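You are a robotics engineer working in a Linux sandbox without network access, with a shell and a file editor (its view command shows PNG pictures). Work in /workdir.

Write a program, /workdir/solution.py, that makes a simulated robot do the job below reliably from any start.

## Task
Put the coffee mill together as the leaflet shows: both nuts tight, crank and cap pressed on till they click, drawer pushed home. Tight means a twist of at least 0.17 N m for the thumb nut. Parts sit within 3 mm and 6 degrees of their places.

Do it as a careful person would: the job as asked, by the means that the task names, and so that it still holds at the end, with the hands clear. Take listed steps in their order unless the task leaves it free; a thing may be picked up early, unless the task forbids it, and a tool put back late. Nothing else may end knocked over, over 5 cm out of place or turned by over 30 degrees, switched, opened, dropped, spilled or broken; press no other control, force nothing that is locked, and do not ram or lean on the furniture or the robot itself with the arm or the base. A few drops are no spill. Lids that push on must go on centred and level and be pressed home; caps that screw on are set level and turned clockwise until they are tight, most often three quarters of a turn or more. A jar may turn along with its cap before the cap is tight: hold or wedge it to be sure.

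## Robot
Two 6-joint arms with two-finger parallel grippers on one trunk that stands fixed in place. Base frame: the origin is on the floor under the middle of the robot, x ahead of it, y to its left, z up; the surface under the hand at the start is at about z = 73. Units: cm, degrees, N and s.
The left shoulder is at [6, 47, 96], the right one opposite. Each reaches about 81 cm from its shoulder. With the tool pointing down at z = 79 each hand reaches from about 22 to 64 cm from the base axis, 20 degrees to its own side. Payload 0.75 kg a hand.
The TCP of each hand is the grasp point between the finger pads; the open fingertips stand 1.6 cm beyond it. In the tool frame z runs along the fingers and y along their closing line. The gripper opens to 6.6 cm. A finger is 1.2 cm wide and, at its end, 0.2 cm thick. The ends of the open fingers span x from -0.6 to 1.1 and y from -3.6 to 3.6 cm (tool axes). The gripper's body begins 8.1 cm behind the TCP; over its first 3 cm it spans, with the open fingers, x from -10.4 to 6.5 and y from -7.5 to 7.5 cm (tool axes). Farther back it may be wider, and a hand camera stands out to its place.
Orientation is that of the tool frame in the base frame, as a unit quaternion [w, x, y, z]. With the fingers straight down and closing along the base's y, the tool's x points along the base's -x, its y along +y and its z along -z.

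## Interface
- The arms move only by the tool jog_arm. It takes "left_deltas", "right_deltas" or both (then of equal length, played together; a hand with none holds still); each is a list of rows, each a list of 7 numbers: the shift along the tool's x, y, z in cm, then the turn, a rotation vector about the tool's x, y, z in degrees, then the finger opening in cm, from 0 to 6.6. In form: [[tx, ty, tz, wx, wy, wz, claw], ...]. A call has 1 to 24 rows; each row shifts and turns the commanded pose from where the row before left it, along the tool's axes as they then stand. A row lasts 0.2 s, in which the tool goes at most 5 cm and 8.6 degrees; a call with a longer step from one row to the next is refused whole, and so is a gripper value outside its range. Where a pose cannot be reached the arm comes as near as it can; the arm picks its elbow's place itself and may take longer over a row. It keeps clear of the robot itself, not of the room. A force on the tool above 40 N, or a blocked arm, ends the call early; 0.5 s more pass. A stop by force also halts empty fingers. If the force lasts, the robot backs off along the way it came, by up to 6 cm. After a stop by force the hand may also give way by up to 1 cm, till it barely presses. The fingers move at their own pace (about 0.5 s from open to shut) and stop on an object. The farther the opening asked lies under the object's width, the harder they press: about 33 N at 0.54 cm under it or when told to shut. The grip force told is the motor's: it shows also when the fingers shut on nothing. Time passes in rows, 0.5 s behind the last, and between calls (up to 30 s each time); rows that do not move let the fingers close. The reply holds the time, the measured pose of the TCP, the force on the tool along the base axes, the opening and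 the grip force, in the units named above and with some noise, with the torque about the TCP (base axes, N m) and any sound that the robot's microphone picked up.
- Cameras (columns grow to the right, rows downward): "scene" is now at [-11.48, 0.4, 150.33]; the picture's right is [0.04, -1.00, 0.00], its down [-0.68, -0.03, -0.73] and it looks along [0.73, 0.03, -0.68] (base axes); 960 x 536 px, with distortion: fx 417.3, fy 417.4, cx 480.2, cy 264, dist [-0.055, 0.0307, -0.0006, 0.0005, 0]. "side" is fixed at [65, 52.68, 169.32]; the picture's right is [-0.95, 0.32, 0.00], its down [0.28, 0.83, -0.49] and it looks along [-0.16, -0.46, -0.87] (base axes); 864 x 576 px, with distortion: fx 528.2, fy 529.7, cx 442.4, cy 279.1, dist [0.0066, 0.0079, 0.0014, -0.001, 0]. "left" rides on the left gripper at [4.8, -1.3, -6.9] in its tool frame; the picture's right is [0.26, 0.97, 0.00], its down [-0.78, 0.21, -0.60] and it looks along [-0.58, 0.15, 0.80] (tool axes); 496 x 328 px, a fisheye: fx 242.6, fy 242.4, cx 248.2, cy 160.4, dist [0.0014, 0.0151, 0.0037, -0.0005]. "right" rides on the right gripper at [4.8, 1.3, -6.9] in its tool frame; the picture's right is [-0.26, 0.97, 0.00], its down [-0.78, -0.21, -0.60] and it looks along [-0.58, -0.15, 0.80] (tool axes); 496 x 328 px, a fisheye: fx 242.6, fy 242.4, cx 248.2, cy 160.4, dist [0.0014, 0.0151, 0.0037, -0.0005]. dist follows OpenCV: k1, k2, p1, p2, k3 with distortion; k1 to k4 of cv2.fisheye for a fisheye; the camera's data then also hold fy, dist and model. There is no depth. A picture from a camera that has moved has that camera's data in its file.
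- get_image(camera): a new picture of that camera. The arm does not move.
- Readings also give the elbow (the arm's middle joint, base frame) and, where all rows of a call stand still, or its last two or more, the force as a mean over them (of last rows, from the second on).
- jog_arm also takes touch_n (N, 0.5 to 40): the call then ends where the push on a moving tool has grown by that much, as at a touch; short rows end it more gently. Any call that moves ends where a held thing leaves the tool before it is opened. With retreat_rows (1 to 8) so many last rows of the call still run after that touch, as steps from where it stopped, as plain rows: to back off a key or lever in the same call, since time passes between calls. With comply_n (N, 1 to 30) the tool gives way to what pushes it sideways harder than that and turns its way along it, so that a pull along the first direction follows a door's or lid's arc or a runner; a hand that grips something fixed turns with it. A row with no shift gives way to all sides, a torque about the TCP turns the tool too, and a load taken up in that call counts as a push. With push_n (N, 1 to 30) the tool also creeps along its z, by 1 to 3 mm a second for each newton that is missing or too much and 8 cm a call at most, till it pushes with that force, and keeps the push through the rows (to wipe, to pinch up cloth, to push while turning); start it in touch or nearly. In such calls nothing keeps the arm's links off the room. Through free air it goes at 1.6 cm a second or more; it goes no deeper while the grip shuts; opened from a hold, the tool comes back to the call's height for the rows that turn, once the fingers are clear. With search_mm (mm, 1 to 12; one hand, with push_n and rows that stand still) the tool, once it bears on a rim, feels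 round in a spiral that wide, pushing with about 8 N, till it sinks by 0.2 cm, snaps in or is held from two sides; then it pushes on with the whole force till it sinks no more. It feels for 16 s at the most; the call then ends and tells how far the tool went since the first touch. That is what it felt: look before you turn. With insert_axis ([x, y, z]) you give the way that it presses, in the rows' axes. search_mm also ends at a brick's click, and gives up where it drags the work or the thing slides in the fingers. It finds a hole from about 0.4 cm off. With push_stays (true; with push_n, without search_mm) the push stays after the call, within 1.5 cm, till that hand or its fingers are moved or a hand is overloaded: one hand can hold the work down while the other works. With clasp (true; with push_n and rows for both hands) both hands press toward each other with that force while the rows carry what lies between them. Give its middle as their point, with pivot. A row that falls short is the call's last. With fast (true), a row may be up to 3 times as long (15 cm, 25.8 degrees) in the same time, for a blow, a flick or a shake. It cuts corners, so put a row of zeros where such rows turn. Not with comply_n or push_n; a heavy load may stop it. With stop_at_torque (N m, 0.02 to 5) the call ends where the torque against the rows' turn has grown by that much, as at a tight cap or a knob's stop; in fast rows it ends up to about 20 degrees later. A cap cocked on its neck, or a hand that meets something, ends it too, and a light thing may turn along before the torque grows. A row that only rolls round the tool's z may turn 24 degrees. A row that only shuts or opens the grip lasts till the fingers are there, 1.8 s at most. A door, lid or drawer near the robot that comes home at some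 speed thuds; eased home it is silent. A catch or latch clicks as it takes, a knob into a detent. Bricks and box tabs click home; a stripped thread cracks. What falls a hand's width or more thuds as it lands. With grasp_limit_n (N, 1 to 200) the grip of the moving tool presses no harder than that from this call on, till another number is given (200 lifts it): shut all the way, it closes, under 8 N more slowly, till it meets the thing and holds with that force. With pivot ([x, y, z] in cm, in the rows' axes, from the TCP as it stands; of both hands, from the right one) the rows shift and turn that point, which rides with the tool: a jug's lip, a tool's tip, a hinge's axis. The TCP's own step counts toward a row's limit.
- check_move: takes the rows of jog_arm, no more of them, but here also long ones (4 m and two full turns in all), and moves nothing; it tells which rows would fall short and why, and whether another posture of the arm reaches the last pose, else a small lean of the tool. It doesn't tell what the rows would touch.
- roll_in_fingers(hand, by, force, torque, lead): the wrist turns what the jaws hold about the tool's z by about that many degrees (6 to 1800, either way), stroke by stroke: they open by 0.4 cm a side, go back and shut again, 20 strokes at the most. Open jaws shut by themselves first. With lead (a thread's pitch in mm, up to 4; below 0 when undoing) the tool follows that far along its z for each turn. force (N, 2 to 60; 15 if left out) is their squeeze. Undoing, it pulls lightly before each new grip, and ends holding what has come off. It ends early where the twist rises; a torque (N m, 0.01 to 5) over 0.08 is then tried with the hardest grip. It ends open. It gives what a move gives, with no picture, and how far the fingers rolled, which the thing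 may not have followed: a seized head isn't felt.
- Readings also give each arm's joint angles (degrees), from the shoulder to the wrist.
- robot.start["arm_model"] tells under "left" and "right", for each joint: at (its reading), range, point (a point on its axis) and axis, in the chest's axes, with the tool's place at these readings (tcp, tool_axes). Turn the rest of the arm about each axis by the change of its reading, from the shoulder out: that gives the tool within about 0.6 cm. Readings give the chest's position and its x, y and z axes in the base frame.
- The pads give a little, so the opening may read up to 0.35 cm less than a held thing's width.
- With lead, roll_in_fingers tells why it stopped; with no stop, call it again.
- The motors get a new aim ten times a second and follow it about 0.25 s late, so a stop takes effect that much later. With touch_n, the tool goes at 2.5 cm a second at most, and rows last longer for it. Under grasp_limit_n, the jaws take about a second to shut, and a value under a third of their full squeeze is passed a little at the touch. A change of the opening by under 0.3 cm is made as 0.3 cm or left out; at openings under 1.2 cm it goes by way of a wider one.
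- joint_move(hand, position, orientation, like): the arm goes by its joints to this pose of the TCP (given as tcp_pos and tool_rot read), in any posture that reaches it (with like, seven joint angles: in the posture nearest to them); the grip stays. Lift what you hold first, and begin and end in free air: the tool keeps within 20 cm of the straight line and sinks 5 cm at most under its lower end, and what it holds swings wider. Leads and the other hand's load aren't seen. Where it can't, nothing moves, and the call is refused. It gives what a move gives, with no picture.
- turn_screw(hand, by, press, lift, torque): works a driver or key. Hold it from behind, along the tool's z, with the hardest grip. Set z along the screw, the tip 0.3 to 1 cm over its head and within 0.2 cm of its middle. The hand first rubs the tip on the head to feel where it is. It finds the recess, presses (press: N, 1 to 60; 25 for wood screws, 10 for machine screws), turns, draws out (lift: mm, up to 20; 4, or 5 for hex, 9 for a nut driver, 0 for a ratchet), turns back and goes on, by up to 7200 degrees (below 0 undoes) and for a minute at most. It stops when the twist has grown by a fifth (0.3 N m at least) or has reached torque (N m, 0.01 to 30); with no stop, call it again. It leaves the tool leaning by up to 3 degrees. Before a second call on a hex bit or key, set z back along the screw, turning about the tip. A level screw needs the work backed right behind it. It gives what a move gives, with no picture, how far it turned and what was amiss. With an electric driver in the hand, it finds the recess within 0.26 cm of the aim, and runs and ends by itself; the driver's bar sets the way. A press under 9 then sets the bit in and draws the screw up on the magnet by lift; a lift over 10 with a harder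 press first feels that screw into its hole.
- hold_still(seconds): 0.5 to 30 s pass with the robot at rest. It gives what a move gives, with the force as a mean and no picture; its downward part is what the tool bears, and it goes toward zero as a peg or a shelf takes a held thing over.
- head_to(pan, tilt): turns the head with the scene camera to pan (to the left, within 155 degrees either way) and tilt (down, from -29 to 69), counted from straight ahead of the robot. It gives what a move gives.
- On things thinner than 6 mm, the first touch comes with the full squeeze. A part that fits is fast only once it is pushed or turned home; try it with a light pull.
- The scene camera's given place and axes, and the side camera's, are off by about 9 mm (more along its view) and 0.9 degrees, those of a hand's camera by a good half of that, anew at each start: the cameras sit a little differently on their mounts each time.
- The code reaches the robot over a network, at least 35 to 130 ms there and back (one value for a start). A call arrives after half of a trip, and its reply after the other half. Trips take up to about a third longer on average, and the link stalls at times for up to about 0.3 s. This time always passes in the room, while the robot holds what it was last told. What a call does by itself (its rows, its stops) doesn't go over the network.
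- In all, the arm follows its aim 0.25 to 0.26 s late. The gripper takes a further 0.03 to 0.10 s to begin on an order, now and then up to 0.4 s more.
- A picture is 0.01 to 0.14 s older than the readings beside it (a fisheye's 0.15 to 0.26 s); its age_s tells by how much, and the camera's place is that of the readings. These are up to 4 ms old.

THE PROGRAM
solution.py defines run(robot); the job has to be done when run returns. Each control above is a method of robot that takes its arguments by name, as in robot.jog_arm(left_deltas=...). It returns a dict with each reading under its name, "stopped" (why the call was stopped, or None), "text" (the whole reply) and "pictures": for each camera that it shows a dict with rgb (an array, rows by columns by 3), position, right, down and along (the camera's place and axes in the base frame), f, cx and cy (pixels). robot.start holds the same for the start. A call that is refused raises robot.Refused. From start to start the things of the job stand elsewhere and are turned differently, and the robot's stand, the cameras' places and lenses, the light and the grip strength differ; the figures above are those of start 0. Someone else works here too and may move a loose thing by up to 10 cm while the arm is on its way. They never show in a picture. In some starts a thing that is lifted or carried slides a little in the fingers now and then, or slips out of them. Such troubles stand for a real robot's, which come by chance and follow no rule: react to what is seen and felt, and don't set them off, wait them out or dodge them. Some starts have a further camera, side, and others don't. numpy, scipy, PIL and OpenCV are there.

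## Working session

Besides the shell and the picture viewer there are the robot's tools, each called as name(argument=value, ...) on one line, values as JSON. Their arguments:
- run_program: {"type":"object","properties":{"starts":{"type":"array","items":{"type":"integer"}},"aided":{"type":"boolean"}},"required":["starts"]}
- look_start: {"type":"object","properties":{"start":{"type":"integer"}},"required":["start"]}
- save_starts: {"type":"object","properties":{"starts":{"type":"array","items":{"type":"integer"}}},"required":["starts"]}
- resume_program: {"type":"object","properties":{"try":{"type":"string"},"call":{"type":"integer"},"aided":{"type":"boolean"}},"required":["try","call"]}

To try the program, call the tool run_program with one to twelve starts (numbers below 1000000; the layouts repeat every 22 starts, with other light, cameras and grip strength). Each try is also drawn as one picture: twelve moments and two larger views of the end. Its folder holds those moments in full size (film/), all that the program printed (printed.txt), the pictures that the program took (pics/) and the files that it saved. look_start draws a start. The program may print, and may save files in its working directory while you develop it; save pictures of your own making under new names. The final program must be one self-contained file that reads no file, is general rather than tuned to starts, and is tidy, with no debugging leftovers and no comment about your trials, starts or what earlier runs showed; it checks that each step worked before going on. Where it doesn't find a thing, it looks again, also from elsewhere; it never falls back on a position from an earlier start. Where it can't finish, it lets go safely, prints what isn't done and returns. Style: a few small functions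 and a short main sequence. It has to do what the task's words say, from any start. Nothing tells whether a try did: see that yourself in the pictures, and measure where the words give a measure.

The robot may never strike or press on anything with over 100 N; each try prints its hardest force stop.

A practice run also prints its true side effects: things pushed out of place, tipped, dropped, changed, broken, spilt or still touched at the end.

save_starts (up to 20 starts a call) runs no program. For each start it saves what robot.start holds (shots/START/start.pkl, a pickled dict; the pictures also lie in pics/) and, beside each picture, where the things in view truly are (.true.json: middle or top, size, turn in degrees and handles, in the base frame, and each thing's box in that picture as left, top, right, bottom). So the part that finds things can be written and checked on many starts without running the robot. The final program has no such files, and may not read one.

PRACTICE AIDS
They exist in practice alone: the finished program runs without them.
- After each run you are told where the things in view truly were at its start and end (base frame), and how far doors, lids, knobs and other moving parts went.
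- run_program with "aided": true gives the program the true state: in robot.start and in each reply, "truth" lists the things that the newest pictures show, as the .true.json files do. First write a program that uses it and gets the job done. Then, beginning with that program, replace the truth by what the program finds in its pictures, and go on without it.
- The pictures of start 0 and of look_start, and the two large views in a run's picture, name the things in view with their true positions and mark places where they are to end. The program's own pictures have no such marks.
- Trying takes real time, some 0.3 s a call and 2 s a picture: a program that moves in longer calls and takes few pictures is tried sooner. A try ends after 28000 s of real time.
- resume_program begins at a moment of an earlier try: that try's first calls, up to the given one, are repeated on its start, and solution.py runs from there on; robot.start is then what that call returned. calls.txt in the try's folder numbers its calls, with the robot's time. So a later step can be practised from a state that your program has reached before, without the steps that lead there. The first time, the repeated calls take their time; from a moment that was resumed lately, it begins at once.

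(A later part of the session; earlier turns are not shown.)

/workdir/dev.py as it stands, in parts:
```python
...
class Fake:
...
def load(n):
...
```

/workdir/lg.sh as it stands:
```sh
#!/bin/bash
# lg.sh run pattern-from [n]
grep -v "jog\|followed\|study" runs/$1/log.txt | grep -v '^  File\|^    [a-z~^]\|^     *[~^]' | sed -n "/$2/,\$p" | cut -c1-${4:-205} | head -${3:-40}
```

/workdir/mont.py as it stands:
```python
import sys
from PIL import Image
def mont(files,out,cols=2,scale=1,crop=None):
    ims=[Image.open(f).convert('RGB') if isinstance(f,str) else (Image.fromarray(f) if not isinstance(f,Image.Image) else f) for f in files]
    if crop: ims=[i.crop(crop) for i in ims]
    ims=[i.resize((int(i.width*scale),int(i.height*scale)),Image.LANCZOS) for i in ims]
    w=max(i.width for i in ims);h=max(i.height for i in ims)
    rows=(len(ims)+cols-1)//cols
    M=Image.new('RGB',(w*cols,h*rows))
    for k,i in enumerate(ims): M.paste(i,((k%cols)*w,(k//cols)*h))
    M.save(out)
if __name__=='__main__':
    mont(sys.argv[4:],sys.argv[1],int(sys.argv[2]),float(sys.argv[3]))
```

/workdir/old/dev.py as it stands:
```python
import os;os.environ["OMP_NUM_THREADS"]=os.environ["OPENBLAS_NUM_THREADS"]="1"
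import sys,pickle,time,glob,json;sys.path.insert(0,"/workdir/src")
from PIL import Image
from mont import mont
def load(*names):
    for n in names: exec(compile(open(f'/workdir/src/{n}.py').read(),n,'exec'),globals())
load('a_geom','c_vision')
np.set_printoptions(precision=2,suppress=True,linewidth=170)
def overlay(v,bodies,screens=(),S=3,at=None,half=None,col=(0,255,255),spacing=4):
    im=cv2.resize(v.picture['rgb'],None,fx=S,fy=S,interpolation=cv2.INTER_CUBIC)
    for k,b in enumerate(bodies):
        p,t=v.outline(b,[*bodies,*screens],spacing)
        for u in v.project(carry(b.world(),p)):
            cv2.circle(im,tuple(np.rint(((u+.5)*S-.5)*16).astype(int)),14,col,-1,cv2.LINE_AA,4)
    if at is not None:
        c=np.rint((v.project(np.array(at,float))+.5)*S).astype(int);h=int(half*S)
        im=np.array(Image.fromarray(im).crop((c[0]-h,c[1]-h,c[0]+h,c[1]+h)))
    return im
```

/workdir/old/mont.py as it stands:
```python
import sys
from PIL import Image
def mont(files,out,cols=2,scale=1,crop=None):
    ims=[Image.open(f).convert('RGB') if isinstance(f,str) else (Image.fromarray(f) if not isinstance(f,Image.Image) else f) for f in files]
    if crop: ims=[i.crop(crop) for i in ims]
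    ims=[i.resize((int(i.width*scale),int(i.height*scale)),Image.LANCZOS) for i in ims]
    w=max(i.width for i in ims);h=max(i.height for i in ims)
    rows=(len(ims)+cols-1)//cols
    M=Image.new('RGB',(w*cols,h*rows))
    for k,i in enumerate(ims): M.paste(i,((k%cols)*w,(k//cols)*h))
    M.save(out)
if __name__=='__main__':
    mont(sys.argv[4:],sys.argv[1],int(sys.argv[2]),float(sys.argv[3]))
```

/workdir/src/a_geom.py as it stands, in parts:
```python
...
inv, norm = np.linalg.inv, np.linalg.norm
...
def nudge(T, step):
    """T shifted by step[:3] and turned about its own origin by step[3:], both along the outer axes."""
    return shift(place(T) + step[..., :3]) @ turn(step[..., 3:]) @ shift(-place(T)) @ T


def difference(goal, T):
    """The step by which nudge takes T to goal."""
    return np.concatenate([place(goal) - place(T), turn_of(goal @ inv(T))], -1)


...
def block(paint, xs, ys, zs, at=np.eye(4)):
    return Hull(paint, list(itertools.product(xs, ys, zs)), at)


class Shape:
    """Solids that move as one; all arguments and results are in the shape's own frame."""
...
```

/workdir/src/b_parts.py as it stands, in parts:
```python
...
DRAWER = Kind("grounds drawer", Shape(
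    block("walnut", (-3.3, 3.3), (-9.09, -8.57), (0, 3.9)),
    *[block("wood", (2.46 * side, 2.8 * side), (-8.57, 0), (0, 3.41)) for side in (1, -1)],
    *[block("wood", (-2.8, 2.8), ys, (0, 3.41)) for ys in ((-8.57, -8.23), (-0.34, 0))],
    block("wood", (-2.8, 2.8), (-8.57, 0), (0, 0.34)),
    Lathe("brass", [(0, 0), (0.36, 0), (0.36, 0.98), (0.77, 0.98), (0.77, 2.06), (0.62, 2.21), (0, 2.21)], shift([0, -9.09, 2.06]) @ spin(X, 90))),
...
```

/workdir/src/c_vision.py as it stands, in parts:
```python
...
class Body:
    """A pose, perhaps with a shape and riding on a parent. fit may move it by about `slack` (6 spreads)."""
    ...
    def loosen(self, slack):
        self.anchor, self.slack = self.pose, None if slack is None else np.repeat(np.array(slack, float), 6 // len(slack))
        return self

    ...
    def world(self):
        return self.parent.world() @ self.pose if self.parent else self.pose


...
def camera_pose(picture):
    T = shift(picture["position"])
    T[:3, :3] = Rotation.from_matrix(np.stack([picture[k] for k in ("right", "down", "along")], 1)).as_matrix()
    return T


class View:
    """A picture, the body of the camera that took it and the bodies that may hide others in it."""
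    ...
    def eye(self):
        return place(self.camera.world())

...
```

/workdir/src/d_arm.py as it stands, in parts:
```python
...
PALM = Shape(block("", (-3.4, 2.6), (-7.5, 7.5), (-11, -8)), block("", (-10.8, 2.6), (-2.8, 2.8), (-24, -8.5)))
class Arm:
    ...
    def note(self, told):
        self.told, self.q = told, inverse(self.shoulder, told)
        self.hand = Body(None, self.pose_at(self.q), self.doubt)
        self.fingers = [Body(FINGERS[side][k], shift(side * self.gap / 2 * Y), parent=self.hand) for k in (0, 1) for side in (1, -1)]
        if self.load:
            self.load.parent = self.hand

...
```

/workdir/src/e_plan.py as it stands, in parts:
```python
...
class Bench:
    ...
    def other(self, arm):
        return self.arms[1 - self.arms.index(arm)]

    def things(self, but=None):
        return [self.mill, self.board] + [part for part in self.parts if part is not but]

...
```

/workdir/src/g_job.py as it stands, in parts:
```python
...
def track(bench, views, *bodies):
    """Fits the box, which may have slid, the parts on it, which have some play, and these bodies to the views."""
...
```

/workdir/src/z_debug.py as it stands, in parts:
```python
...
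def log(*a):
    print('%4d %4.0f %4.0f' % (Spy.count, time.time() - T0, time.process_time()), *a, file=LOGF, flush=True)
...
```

View /workdir/v/a.jpg

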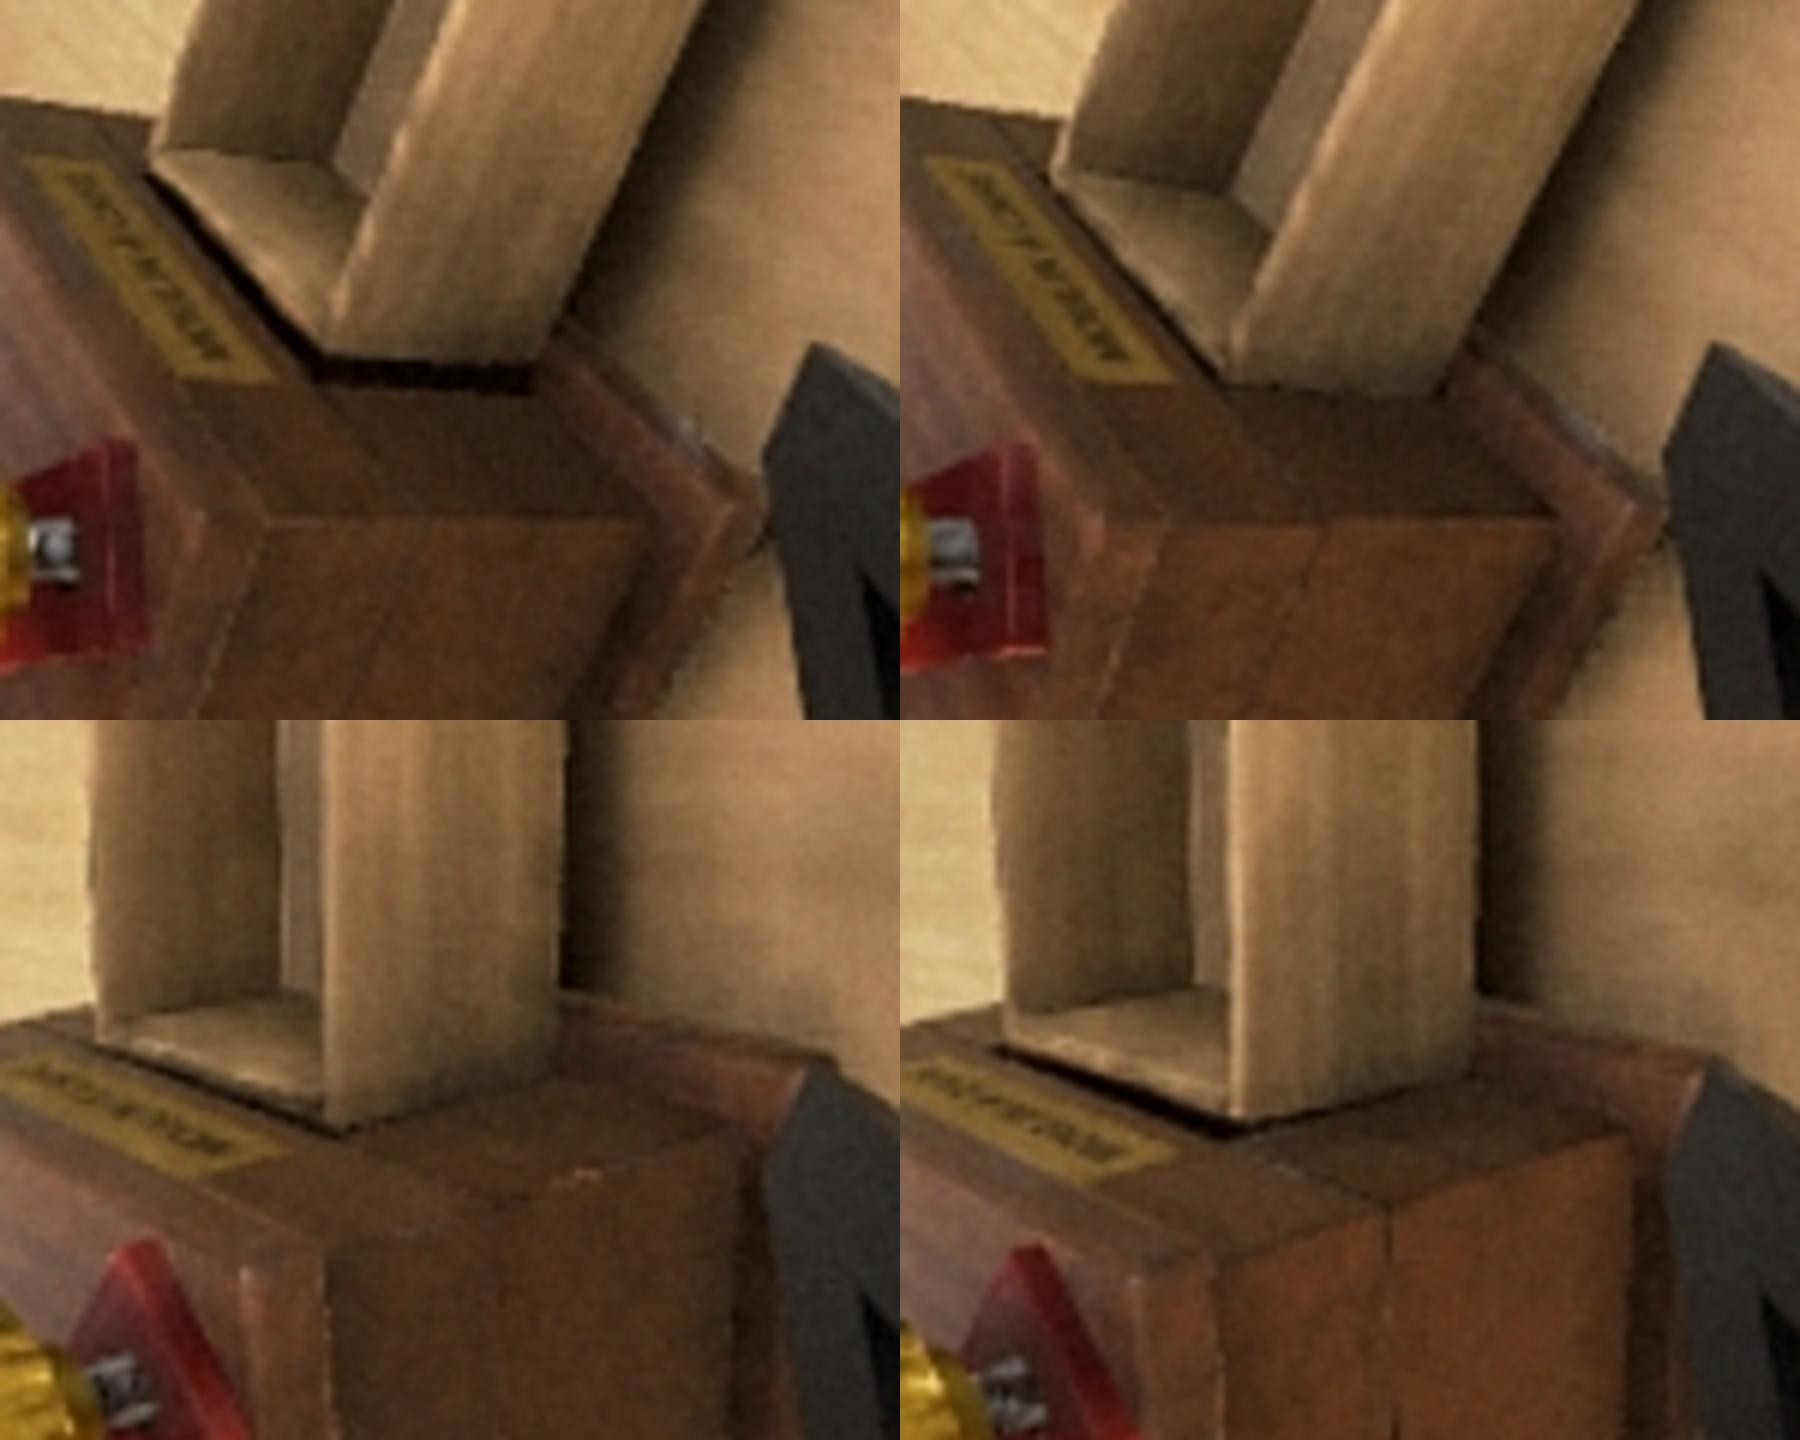

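```bash
cd /workdir; cat >> dev.py <<'E'
import re
def pictures_of(run):
    calls=[l.split() for l in open(f'/workdir/runs/{run}/calls.txt')];nos=[int(c[0]) for c in calls if c[-1]=='get_image']
    fs=sorted([f for f in glob.glob(f'/workdir/runs/{run}/pics/*.png') if not os.path.basename(f).startswith('000')],key=lambda f:int(os.path.basename(f).split('_')[0]))
    return dict(zip(nos[len(nos)-len(fs):],fs))
def read_picture(f):
    p=json.load(open(f[:-3]+'json'));p['rgb']=np.array(Image.open(f).convert('RGB'));return p
def bench_at(run,k):
    D=pickle.load(open(f'/workdir/runs/{run}/ck_{k}.pkl','rb'));s=D['bench'];b=Bench(Fake(0));b.mill.pose=s['mill'];b.board.pose=s['board']
    for a,d in zip(b.arms,s['arms']): a.__dict__.update(d);a.note(a.told)
    for p,(p.pose,p.seat) in zip(b.parts,s['parts']):
        if p.seat is not None:p.parent=b.mill
    b.truth=D['truth'];return b
def views_at(b,files,gaps):
    ps=[(b.arms['right' in os.path.basename(f)],read_picture(f)) for f in files]
    for (a,p),g in zip(ps,gaps): a.gap=g;a.note(camera_pose(p)@inv(a.given_mount))
    return [View(p,Body(None,a.mount,parent=a.hand),b.things()+a.fingers+b.other(a).fingers+[Body(PALM,b.other(a).hand.pose)]) for a,p in ps]
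def numbers(s): return np.array(s.split(),float)
E
cat > t_dr.py <<'E'
from dev import *
OLD=DRAWER.shape
knob=OLD.solids[-1]
NEW=Shape(OLD.solids[0],*OLD.solids[1:3],*[block("wood",(-2.46,2.46),ys,(0,3.41)) for ys in((-8.57,-8.23),(-.34,0))],block("wood",(-2.46,2.46),(-8.23,-.34),(0,.34)),knob)
out=[]
for run in ['036_start%d'%n for n in (1,2,6,7)]:
    b=bench_at(run,11);P=pictures_of(run);part=b.parts[-1];k=0
    for l in open(f'runs/{run}/log.txt'):
        m=re.match(r' *(\d+).*measure grounds drawer off \[(.*?)\].*mill \[(.*?)\] true \[(.*?)\] tilt (\d+) yaw (\S+)',l)
        if not m:continue
        k+=1
        if k%2: continue
        c=int(m[1]);off=numbers(m[2]);mill=numbers(m[3]);s='%s %4d true %s tilt %s |'%(run[-1],c,m[4],m[5])
        for shape,slack in ((OLD,(.15,.05,.15,1,2,1)),(OLD,(.3,5)),(NEW,(.3,5))):
            b.mill.pose=nudge(np.eye(4),-np.array([mill[0],mill[1],0,0,0,mill[2]]));part.shape=shape
            V=views_at(b,[P[c-1],P[c]],[1.45,6.6]);arm=b.arms['right' in P[c-1].split('/')[-1]]
            part.parent=arm.hand;part.pose=inv(arm.hand.pose)@nudge(b.mill.world()@part.goal,-off)
            for i in range(1 if len(slack)>2 else 2): track(b,V,part.loosen(slack))
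            d=-difference(part.goal,inv(b.mill.world())@part.world())
            s+=' y%5.2f z%5.2f r%5.1f p%5.1f (%.1f) s%.2f |'%(d[1],d[2],d[3],d[4],np.hypot(d[3],d[4]),part.support)
            out.append((int(m[5]),np.hypot(d[3],d[4])))
        if k<26:print(s)
out=np.array(out).reshape(-1,3,2);print((out[...,1]-out[...,0]).mean(0),(out[...,1]-out[...,0]).std(0))
E
python3 t_dr.py
```

```text
1  941 true -11.5  -0.2   3.2 tilt 3 | y-0.29 z-0.36 r -0.4 p -0.3 (0.5) s0.48 | y-0.38 z-0.34 r -2.3 p -2.3 (3.3) s0.51 | y-0.31 z-0.32 r -1.5 p -1.8 (2.3) s0.47 |
1  952 true -12.5  -0.    3.5 tilt 4 | y-1.32 z-0.91 r  0.7 p  0.8 (1.1) s0.63 | y-1.23 z-0.78 r  0.8 p  1.2 (1.4) s0.64 | y-1.22 z-0.78 r  0.9 p  1.1 (1.4) s0.46 |
1  966 true -11.4   0.3   2.8 tilt 2 | y-0.72 z-0.05 r  0.7 p  2.0 (2.2) s0.64 | y-1.06 z-0.05 r  0.9 p  1.9 (2.1) s0.00 | y-1.05 z-0.05 r  0.9 p  2.0 (2.1) s0.00 |
1  980 true -11.4   0.    3.2 tilt 1 | y-0.81 z-0.42 r  0.5 p  0.2 (0.6) s0.64 | y-0.31 z-0.51 r -0.5 p -0.2 (0.5) s0.50 | y-0.34 z-0.48 r -0.7 p -0.4 (0.8) s0.47 |
1  993 true -12.6  -0.1   3.4 tilt 3 | y-1.34 z-0.88 r  0.5 p  0.9 (1.0) s0.65 | y-1.20 z-0.83 r  0.9 p  1.2 (1.5) s0.64 | y-1.20 z-0.83 r  1.1 p  1.1 (1.5) s0.46 |
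1 1010 true -11.2   0.    2.9 tilt 3 | y-0.41 z-0.08 r  0.9 p  1.7 (1.9) s0.48 | y-0.70 z-0.17 r -1.1 p -0.7 (1.3) s0.53 | y-0.44 z-0.21 r -1.3 p -0.2 (1.3) s0.45 |
1 1023 true -11.6  -0.2   3.1 tilt 2 | y-0.40 z-0.12 r  0.4 p  0.4 (0.6) s0.46 | y-0.30 z-0.17 r  1.9 p  3.6 (4.0) s0.48 | y-0.37 z-0.14 r  0.4 p  1.0 (1.1) s0.45 |
1 1084 true -12.5  -0.1   3.2 tilt 5 | y-1.17 z-0.11 r  0.8 p -4.0 (4.1) s0.10 | y-1.55 z-0.23 r -2.0 p -3.4 (4.0) s0.54 | y-1.49 z-0.24 r  0.1 p -4.7 (4.7) s0.37 |
1 1110 true -11.1   0.    2.8 tilt 4 | y-0.94 z-0.21 r  0.7 p  0.9 (1.2) s0.50 | y-1.14 z-0.21 r -0.4 p -0.2 (0.4) s0.50 | y-1.11 z-0.19 r -0.3 p -0.1 (0.3) s0.53 |
1 1125 true -11.5  -0.    3.2 tilt 1 | y-1.18 z-0.33 r -0.1 p  0.8 (0.8) s0.50 | y-1.30 z-0.42 r  1.3 p  1.7 (2.1) s0.56 | y-1.28 z-0.37 r  1.2 p  1.6 (2.0) s0.53 |
1 1135 true -12.4  -0.    3.3 tilt 2 | y-1.60 z-0.68 r -0.4 p -0.2 (0.5) s0.47 | y-1.62 z-0.66 r  0.6 p  1.0 (1.2) s0.53 | y-1.34 z-0.42 r  1.7 p -0.2 (1.7) s0.08 |
1 1151 true -11.2  -0.1   2.9 tilt 3 | y-1.11 z-0.15 r -0.3 p  0.8 (0.9) s0.50 | y-1.27 z-0.21 r  0.3 p  0.7 (0.7) s0.57 | y-1.26 z-0.17 r -0.0 p  0.4 (0.4) s0.53 |
2  809 true -11.8  -0.6   3.4 tilt 1 | y-0.02 z-0.25 r -0.0 p -0.2 (0.2) s0.03 | y 0.28 z-0.17 r -2.8 p -1.0 (3.0) s0.07 | y 0.19 z 0.22 r -8.8 p  1.9 (9.1) s0.30 |
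2  821 true -12.5  -0.1   3.6 tilt 1 | y-0.72 z-0.57 r  0.3 p  0.8 (0.9) s0.19 | y-0.98 z-0.85 r  0.3 p  0.5 (0.6) s0.18 | y-0.94 z-0.54 r -0.2 p  1.3 (1.3) s0.14 |
2  837 true -11.3  -0.4   3.  tilt 1 | y 0.32 z 0.03 r  1.0 p  0.5 (1.1) s0.06 | y 0.26 z 0.16 r -2.9 p  0.8 (3.0) s0.08 | y 0.23 z 0.07 r -2.6 p  0.6 (2.6) s0.08 |
2  856 true -11.7  -0.4   3.4 tilt 2 | y-0.08 z-0.30 r -0.6 p -0.1 (0.6) s0.03 | y-0.23 z-0.14 r -3.6 p -0.5 (3.7) s0.06 | y 0.02 z-0.17 r -4.2 p -1.2 (4.3) s0.07 |
2  870 true -12.7  -0.2   3.6 tilt 1 | y-0.59 z-0.52 r -0.0 p  0.4 (0.4) s0.19 | y-0.65 z-0.84 r  0.7 p -0.8 (1.1) s0.20 | y-0.59 z-0.45 r  0.2 p  0.4 (0.4) s0.15 |
2  885 true -11.3  -0.3   3.1 tilt 0 | y 0.10 z-0.19 r  1.3 p  0.4 (1.3) s0.07 | y 0.04 z 0.22 r -2.5 p  0.8 (2.6) s0.11 | y 0.07 z 0.46 r -7.3 p  2.2 (7.6) s0.29 |
2  897 true -11.8  -0.5   3.4 tilt 1 | y 0.28 z-0.61 r  0.0 p  2.7 (2.7) s0.05 | y 0.38 z-0.73 r  1.8 p  2.0 (2.7) s0.08 | y 0.18 z-0.58 r  0.3 p  2.8 (2.8) s0.04 |
6  841 true -11.5   0.3   3.4 tilt 1 | y-0.10 z-0.44 r -0.1 p -0.4 (0.4) s0.13 | y-0.67 z-0.34 r  0.1 p -0.3 (0.3) s0.65 | y-0.14 z-0.49 r -0.1 p -0.5 (0.5) s0.15 |
6  852 true -12.4   0.2   3.6 tilt 1 | y-0.27 z-0.60 r -0.3 p  1.0 (1.1) s0.13 | y-0.33 z-0.79 r  2.4 p  0.6 (2.4) s0.16 | y-0.33 z-0.80 r  2.6 p  0.7 (2.7) s0.20 |
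6  867 true -11.2   0.6   3.  tilt 2 | y-0.70 z 0.05 r  0.2 p  0.2 (0.3) s0.65 | y-0.68 z 0.05 r  0.2 p  0.3 (0.4) s0.65 | y-0.68 z 0.05 r  0.3 p  0.3 (0.4) s0.48 |
6  880 true -11.4   0.2   3.3 tilt 3 | y-0.68 z-0.29 r  0.7 p -0.4 (0.8) s0.63 | y-0.50 z-0.26 r  0.6 p -0.1 (0.6) s0.00 | y-0.62 z-0.27 r  0.5 p -0.1 (0.5) s0.31 |
6  890 true -12.4   0.2   3.5 tilt 2 | y-0.25 z-0.65 r -0.2 p  0.5 (0.5) s0.12 | y-0.24 z-0.70 r  0.5 p -0.3 (0.6) s0.13 | y-0.26 z-0.74 r  0.9 p  0.5 (1.0) s0.17 |
6  906 true -11.2   0.5   2.9 tilt 2 | y-0.67 z 0.04 r  0.7 p  1.1 (1.3) s0.64 | y-0.66 z 0.05 r  0.4 p  1.4 (1.4) s0.64 | y-0.66 z 0.05 r  0.6 p  1.2 (1.4) s0.47 |
6  918 true -11.5   0.2   3.3 tilt 2 | y-0.63 z-0.41 r  0.3 p -0.9 (0.9) s0.63 | y-0.58 z-0.29 r  0.1 p -0.3 (0.3) s0.65 | y-0.55 z-0.46 r  0.0 p -1.4 (1.4) s0.47 |
6  936 true -10.7   0.    2.9 tilt 2 | y-0.21 z 0.01 r  0.0 p  0.2 (0.2) s0.64 | y-0.17 z 0.02 r  0.3 p  0.4 (0.5) s0.65 | y-0.17 z 0.02 r  0.3 p  0.4 (0.5) s0.48 |
6  950 true -7.3  0.1  3.  tilt 1 | y-0.29 z-0.06 r -2.1 p -0.2 (2.1) s0.00 | y-0.29 z-0.04 r -2.0 p -0.2 (2.0) s0.00 | y-0.30 z-0.04 r -2.0 p -0.2 (2.0) s0.00 |
6 1013 true -11.7   0.1   3.3 tilt 1 | y-0.09 z-0.15 r  0.5 p -0.4 (0.7) s0.00 | y-0.11 z-0.15 r  0.5 p -0.4 (0.7) s0.00 | y-0.11 z-0.15 r  0.5 p -0.4 (0.7) s0.00 |
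6 1024 true -12.5   0.2   3.5 tilt 0 | y-0.20 z-0.49 r  0.5 p  0.0 (0.5) s0.00 | y-0.23 z-0.49 r  0.5 p  0.0 (0.5) s0.00 | y-0.23 z-0.49 r  0.5 p  0.0 (0.5) s0.00 |
6 1040 true -11.3   0.6   2.9 tilt 0 | y-0.47 z 0.28 r  0.4 p -0.2 (0.4) s0.00 | y-0.52 z 0.28 r  0.4 p -0.2 (0.4) s0.00 | y-0.53 z 0.28 r  0.4 p -0.2 (0.4) s0.00 |
7 1003 true -11.9   0.2   3.2 tilt 4 | y-0.34 z-0.28 r -0.1 p  0.4 (0.4) s0.00 | y-0.36 z-0.28 r -0.1 p  0.4 (0.4) s0.00 | y-0.36 z-0.28 r -0.1 p  0.4 (0.4) s0.00 |
7 1012 true -12.6   0.2   3.6 tilt 4 | y-0.16 z-0.59 r  1.0 p -0.3 (1.0) s0.00 | y-0.19 z-0.59 r  1.0 p -0.3 (1.0) s0.00 | y-0.19 z-0.59 r  1.0 p -0.3 (1.0) s0.00 |
7 1027 true -11.    0.1   3.  tilt 0 | y 0.15 z-0.13 r  0.5 p -0.0 (0.5) s0.00 | y 0.15 z-0.13 r  0.5 p -0.0 (0.5) s0.00 | y 0.15 z-0.13 r  0.5 p -0.0 (0.5) s0.00 |
7 1042 true -8.1  0.   2.9 tilt 2 | y 0.12 z 0.02 r  1.0 p -0.7 (1.2) s0.00 | y 0.13 z 0.02 r  1.0 p -0.7 (1.2) s0.00 | y 0.12 z 0.02 r  1.0 p -0.7 (1.2) s0.00 |
7 1050 true -7.   0.1  2.9 tilt 2 | y 0.12 z-0.15 r  2.4 p  0.3 (2.4) s0.00 | y 0.12 z-0.14 r  2.4 p  0.3 (2.4) s0.00 | y 0.12 z-0.14 r  2.4 p  0.3 (2.4) s0.00 |
[-0.79  0.09  0.09] [1.22 2.29 2.43]
```

```bash
cd /workdir; sed -i 's/nudge(np.eye(4),-np.array/nudge(np.eye(4),np.array/; s/part.goal,-off)/part.goal,off)/' t_dr.py; python3 t_dr.py
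```

```text
1  941 true -11.5  -0.2   3.2 tilt 3 | y-0.03 z 0.29 r  0.3 p  0.2 (0.3) s0.50 | y-0.19 z 0.24 r -2.9 p  0.1 (2.9) s0.52 | y-0.25 z 0.18 r -3.1 p  0.3 (3.1) s0.55 |
1  952 true -12.5  -0.    3.5 tilt 4 | y 0.08 z 0.88 r -0.0 p -2.2 (2.2) s0.51 | y 0.10 z 0.87 r  0.4 p -2.3 (2.3) s0.51 | y-0.04 z 0.87 r -3.4 p -2.5 (4.2) s0.54 |
1  966 true -11.4   0.3   2.8 tilt 2 | y 0.20 z 0.01 r -0.7 p -2.9 (3.0) s0.50 | y 0.18 z-0.00 r -0.8 p -2.8 (2.9) s0.50 | y 0.19 z 0.03 r -1.2 p -2.7 (2.9) s0.50 |
1  980 true -11.4   0.    3.2 tilt 1 | y 0.07 z 0.34 r -0.3 p -0.1 (0.3) s0.55 | y 0.11 z 0.32 r -0.2 p  0.6 (0.6) s0.50 | y 0.06 z 0.35 r -0.4 p  0.2 (0.5) s0.54 |
1  993 true -12.6  -0.1   3.4 tilt 3 | y-0.03 z 0.90 r -1.5 p -2.4 (2.8) s0.55 | y-0.04 z 0.96 r -2.2 p -2.6 (3.4) s0.55 | y-0.11 z 0.86 r -1.5 p -2.7 (3.1) s0.53 |
1 1010 true -11.2   0.    2.9 tilt 3 | y 0.05 z 0.21 r -0.9 p -2.6 (2.7) s0.52 | y 0.05 z 0.23 r -1.1 p -2.8 (3.0) s0.52 | y 0.26 z 0.45 r -1.2 p -3.5 (3.7) s0.53 |
1 1023 true -11.6  -0.2   3.1 tilt 2 | y-0.41 z 0.11 r -0.8 p -1.2 (1.5) s0.50 | y-0.43 z 0.10 r -0.9 p -1.1 (1.4) s0.50 | y-0.50 z 0.11 r -1.6 p -0.8 (1.7) s0.46 |
1 1084 true -12.5  -0.1   3.2 tilt 5 | y-0.04 z-0.01 r -0.9 p  3.4 (3.5) s0.55 | y-0.26 z-0.09 r -3.8 p  3.3 (5.1) s0.55 | y-0.23 z-0.07 r -4.3 p  3.3 (5.4) s0.55 |
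1 1110 true -11.1   0.    2.8 tilt 4 | y-0.03 z 0.17 r -0.5 p -2.3 (2.3) s0.52 | y 0.04 z 0.18 r  0.4 p -2.4 (2.4) s0.53 | y-0.04 z 0.27 r -3.4 p -2.7 (4.4) s0.56 |
1 1125 true -11.5  -0.    3.2 tilt 1 | y 0.12 z 0.41 r  0.9 p -1.0 (1.3) s0.52 | y 0.17 z 0.40 r  1.7 p -1.2 (2.1) s0.56 | y-0.05 z 0.35 r -2.0 p -1.1 (2.3) s0.55 |
1 1135 true -12.4  -0.    3.3 tilt 2 | y 0.09 z 0.53 r  1.0 p -0.6 (1.1) s0.52 | y 0.10 z 0.52 r  1.1 p -0.5 (1.2) s0.53 | y-0.17 z 0.47 r -2.8 p -0.8 (2.9) s0.55 |
1 1151 true -11.2  -0.1   2.9 tilt 3 | y-0.09 z 0.09 r  0.0 p -1.1 (1.1) s0.52 | y-0.04 z 0.11 r  0.4 p -1.3 (1.3) s0.54 | y-0.08 z 0.26 r -3.2 p -1.9 (3.7) s0.53 |
2  809 true -11.8  -0.6   3.4 tilt 1 | y-0.24 z 0.28 r -0.1 p  0.2 (0.2) s0.54 | y-0.25 z 0.29 r -0.3 p  0.2 (0.3) s0.54 | y-0.24 z 0.28 r -0.0 p  0.2 (0.2) s0.56 |
2  821 true -12.5  -0.1   3.6 tilt 1 | y 0.03 z 0.53 r -0.2 p -0.1 (0.3) s0.54 | y-0.07 z 0.56 r -0.9 p -0.2 (0.9) s0.53 | y 0.02 z 0.53 r -0.3 p -0.2 (0.3) s0.55 |
2  837 true -11.3  -0.4   3.  tilt 1 | y-0.55 z 0.05 r -2.2 p -0.5 (2.2) s0.50 | y-0.57 z 0.06 r -2.2 p -0.4 (2.3) s0.51 | y-0.53 z 0.06 r -2.2 p -0.5 (2.2) s0.49 |
2  856 true -11.7  -0.4   3.4 tilt 2 | y-0.15 z 0.28 r  0.7 p  0.1 (0.7) s0.54 | y-0.14 z 0.29 r  0.7 p -0.0 (0.7) s0.55 | y-0.15 z 0.29 r  0.8 p -0.0 (0.8) s0.55 |
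2  870 true -12.7  -0.2   3.6 tilt 1 | y-0.02 z 0.49 r  0.1 p  0.1 (0.1) s0.54 | y-0.07 z 0.50 r -0.3 p  0.0 (0.3) s0.54 | y 0.01 z 0.49 r  0.4 p -0.0 (0.4) s0.55 |
2  885 true -11.3  -0.3   3.1 tilt 0 | y-0.51 z 0.13 r -2.2 p -0.3 (2.2) s0.50 | y-0.51 z 0.14 r -2.2 p -0.4 (2.3) s0.50 | y-0.46 z 0.13 r -2.1 p -0.4 (2.1) s0.48 |
2  897 true -11.8  -0.5   3.4 tilt 1 | y-0.78 z 0.52 r -0.8 p -0.7 (1.1) s0.45 | y-0.78 z 0.46 r -1.6 p  0.3 (1.6) s0.50 | y-0.75 z 0.47 r -1.3 p  0.2 (1.4) s0.48 |
6  841 true -11.5   0.3   3.4 tilt 1 | y-0.11 z 0.32 r -0.1 p  0.3 (0.3) s0.51 | y-0.10 z 0.31 r -0.0 p -0.0 (0.0) s0.53 | y-0.11 z 0.33 r -0.4 p  0.3 (0.5) s0.55 |
6  852 true -12.4   0.2   3.6 tilt 1 | y-0.09 z 0.61 r  0.2 p -0.7 (0.7) s0.52 | y 0.16 z 0.68 r  1.9 p -0.7 (2.0) s0.53 | y-0.16 z 0.57 r -0.4 p -0.5 (0.7) s0.53 |
6  867 true -11.2   0.6   3.  tilt 2 | y 0.30 z-0.07 r -0.9 p -0.3 (1.0) s0.51 | y 0.38 z-0.04 r -0.2 p -0.4 (0.4) s0.49 | y 0.23 z-0.10 r -1.4 p -0.2 (1.4) s0.52 |
6  880 true -11.4   0.2   3.3 tilt 3 | y-0.10 z 0.24 r -1.3 p  0.2 (1.3) s0.50 | y-0.05 z 0.26 r -0.8 p  0.1 (0.8) s0.50 | y-0.25 z 0.18 r -2.5 p  0.3 (2.5) s0.55 |
6  890 true -12.4   0.2   3.5 tilt 2 | y-0.06 z 0.47 r -0.1 p -0.4 (0.4) s0.50 | y 0.10 z 0.52 r  1.0 p -0.4 (1.1) s0.50 | y-0.17 z 0.44 r -1.3 p -0.4 (1.3) s0.52 |
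6  906 true -11.2   0.5   2.9 tilt 2 | y 0.25 z-0.10 r -0.6 p -1.8 (1.9) s0.50 | y 0.24 z-0.12 r -0.7 p -1.6 (1.7) s0.51 | y 0.27 z-0.08 r -1.0 p -1.5 (1.8) s0.46 |
6  918 true -11.5   0.2   3.3 tilt 2 | y-0.11 z 0.26 r -0.8 p  0.3 (0.9) s0.50 | y 0.02 z 0.29 r  0.2 p  0.3 (0.4) s0.48 | y-0.04 z 0.23 r -0.2 p  0.5 (0.5) s0.49 |
6  936 true -10.7   0.    2.9 tilt 2 | y-0.24 z 0.01 r  0.6 p -0.9 (1.1) s0.42 | y-0.01 z 0.11 r  1.9 p -1.2 (2.3) s0.46 | y-0.00 z 0.13 r  1.9 p -1.3 (2.3) s0.41 |
6  950 true -7.3  0.1  3.  tilt 1 | y 0.16 z 0.11 r  2.4 p  0.4 (2.4) s0.50 | y 0.17 z 0.10 r  2.5 p  0.4 (2.6) s0.50 | y 0.12 z 0.19 r  2.2 p -0.4 (2.2) s0.46 |
6 1013 true -11.7   0.1   3.3 tilt 1 | y-0.03 z 0.16 r -0.9 p  0.7 (1.1) s0.52 | y-0.02 z 0.16 r -0.8 p  0.5 (0.9) s0.53 | y-0.04 z 0.15 r -1.0 p  0.6 (1.2) s0.55 |
6 1024 true -12.5   0.2   3.5 tilt 0 | y 0.08 z 0.50 r -0.7 p  0.1 (0.8) s0.53 | y 0.09 z 0.50 r -0.6 p  0.0 (0.6) s0.54 | y 0.01 z 0.43 r -0.7 p  0.2 (0.8) s0.55 |
6 1040 true -11.3   0.6   2.9 tilt 0 | y 0.29 z-0.30 r -0.4 p -0.2 (0.5) s0.50 | y 0.28 z-0.30 r -0.5 p -0.2 (0.5) s0.49 | y 0.30 z-0.26 r -0.8 p  0.4 (0.9) s0.54 |
7 1003 true -11.9   0.2   3.2 tilt 4 | y 0.37 z 0.22 r  1.2 p -0.3 (1.3) s0.37 | y 0.21 z 0.22 r  1.3 p -0.3 (1.4) s0.37 | y-0.07 z 0.29 r -2.2 p -0.3 (2.2) s0.41 |
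7 1012 true -12.6   0.2   3.6 tilt 4 | y-0.12 z 0.31 r -0.8 p  3.4 (3.5) s0.47 | y-0.17 z 0.32 r -1.6 p  3.5 (3.8) s0.48 | y-0.18 z 0.33 r -1.9 p  3.5 (3.9) s0.50 |
7 1027 true -11.    0.1   3.  tilt 0 | y-0.04 z 0.13 r  0.3 p  0.1 (0.3) s0.45 | y 0.04 z 0.17 r  1.7 p -0.1 (1.7) s0.46 | y-0.07 z 0.07 r  0.5 p  0.1 (0.6) s0.49 |
7 1042 true -8.1  0.   2.9 tilt 2 | y-0.02 z-0.03 r -0.1 p  0.6 (0.6) s0.45 | y-0.01 z-0.04 r  0.5 p  0.7 (0.9) s0.45 | y-0.05 z-0.02 r -0.2 p  0.6 (0.7) s0.49 |
7 1050 true -7.   0.1  2.9 tilt 2 | y-0.09 z 0.13 r -2.2 p -0.3 (2.2) s0.51 | y 0.03 z 0.14 r  1.5 p -1.3 (2.0) s0.45 | y-0.03 z 0.15 r -0.2 p -1.4 (1.4) s0.47 |
[-0.49 -0.27  0.06] [1.04 1.08 0.79]
```

```bash
cd /workdir; ./lg.sh 036_start7 "> push_home" 14 230; echo; ./lg.sh 036_start1 "> push_home" 14 230; echo; ./lg.sh 036_start6 "> push_home" 14 230; python3 mont.py v/a.jpg 1 1.3 $(ls runs/036_start7/o_1*sits* | head -1) $(ls runs/036_start1/o_1*sits* | head -1)
```

```text
1048 1816  164 > push_home 
1050 1820  165   measure grounds drawer off [-4.3  -0.03  0.15 -2.45 -0.26 -0.25] sup 0.51 box 0.43 lean [0. 0.] mill [ 0.04  0.01 -0.13] true [-7.   0.1  2.9] tilt 2 yaw -91.0 err [ 0.01 -0.1   0.1 ]
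1052 1830  165 > let_go 
1073 1855  165   eased False 19 [ 5.9  -0.12 -0.  ] left [ 1.05 -0.29  0.08 -0.16 -0.26 -0.75]
1078 1862  166   sits grounds drawer False [-0.3  -0.13 -0.21 -0.04  2.07 -0.26] sup 0.54 174 true [-2.8  0.1  2.9] tilt 0 yaw -90.0 err [-0.1  -0.21 -0.  ]
1078 1862  166 > recover 
1083 1867  166 > locate 
1088 1875  169 > survey 
1110 1901  175   found grounds drawer [-2.72 -0.1   2.94] true [-2.8  0.1  2.9] tilt 0 yaw -90.0 err [-0.1  -0.21 -0.  ]
1113 1908  177 > survey 
1136 1936  182   found grounds drawer [-2.72 -0.1   2.94] true [-2.8  0.1  2.9] tilt 0 yaw -90.0 err [-0.1  -0.21 -0.  ]
1139 1942  184 > survey 
1162 1971  190   found grounds drawer [-2.72 -0.1   2.94] true [-2.8  0.1  2.9] tilt 0 yaw -90.0 err [-0.1  -0.21 -0.  ]
1163 1974  192 TROUBLE in locate the grounds drawer was not found

1304 2097  189 > push_home 
1306 2101  189   measure grounds drawer off [-4.92  0.27  0.14 -0.33 -0.97  0.23] sup 0.49 box 0.48 lean [-0.  0.] mill [ 0.27  0.22 -1.56] true [-7.5  0.   3. ] tilt 1 yaw -92.0 err [-0.13  0.11 -0.07]
1308 2112  189 > let_go 
1330 2141  190   eased False 20 [ 6.52 -0.15 -0.  ] left [ 1.14 -0.13  0.02 -0.05 -0.56 -0.08]
1335 2148  191   sits grounds drawer False [-0.33 -0.14  0.17 -0.68  1.24  0.93] sup 0.46 178 true [-2.7  0.1  2.9] tilt 0 yaw -92.0 err [-0.26 -0.31  0.3 ]
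1335 2148  191 > recover 
1340 2155  191 > locate 
1345 2162  194 > survey 
1369 2190  199   found grounds drawer [17.51  9.71  2.27] true [-2.7  0.1  2.9] tilt 0 yaw -92.0 err [19.68  9.46 -0.69]
1379 2203  201   identify grounds drawer False sup 0.34 [71.69  9.52 72.96] tilt 6.5@151 yaw 0.9 true [-2.7  0.1  2.9] tilt 0 yaw -92.0 err [18.74  8.3  -2.19]
1383 2208  202 > survey 
1408 2238  207   found grounds drawer [16.55  8.57  0.77] true [-2.7  0.1  2.9] tilt 0 yaw -92.0 err [18.74  8.3  -2.19]
1418 2251  209   identify grounds drawer False sup 0.37 [71.67  9.61 73.26] tilt 6.8@161 yaw 0.9 true [-2.7  0.1  2.9] tilt 0 yaw -92.0 err [18.68  8.35 -1.98]
1422 2257  210 > survey 

 948 1656  133 > push_home 
 950 1659  134   measure grounds drawer off [-4.59  0.21  0.09  2.14  0.41 -0.44] sup 0.50 box 0.42 lean [0. 0.] mill [ 0.03  0.08 -0.67] true [-7.3  0.1  3. ] tilt 1 yaw -91.0 err [0.05 0.01 0.04]
 950 1659  134 TROUBLE in push_home no free way for the left arm
 950 1659  134 > recover 
 957 1676  134 > set_down 
 966 1688  134   eased False 4 [ 0.03  0.11 -1.56] left [-0.09 -0.13 -1.02 -0.4   0.43 -0.1 ]
 966 1688  134 > let_go 
 971 1694  134 > locate 
 978 1703  137   identify grounds drawer True sup 0.63 [31.71  5.8  72.94] tilt 0.4@112 yaw -1.5 true [-23.4  -0.1   0.4] tilt 0 yaw -1.0 err [ 0.04 -0.27 -0.16]
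 978 1703  137 > fetch 
 979 1705  137 > pick right grounds drawer tilt 18 az 88 ^ depth 0.90
 993 1716  137   eased True 8 [-0.08 -0.01 -1.21] left [-0.05  0.11  0.01  0.29 -0.2   0.04]
 996 1719  137 > insert 
1000 1727  137 > pass_gate 8.57
```

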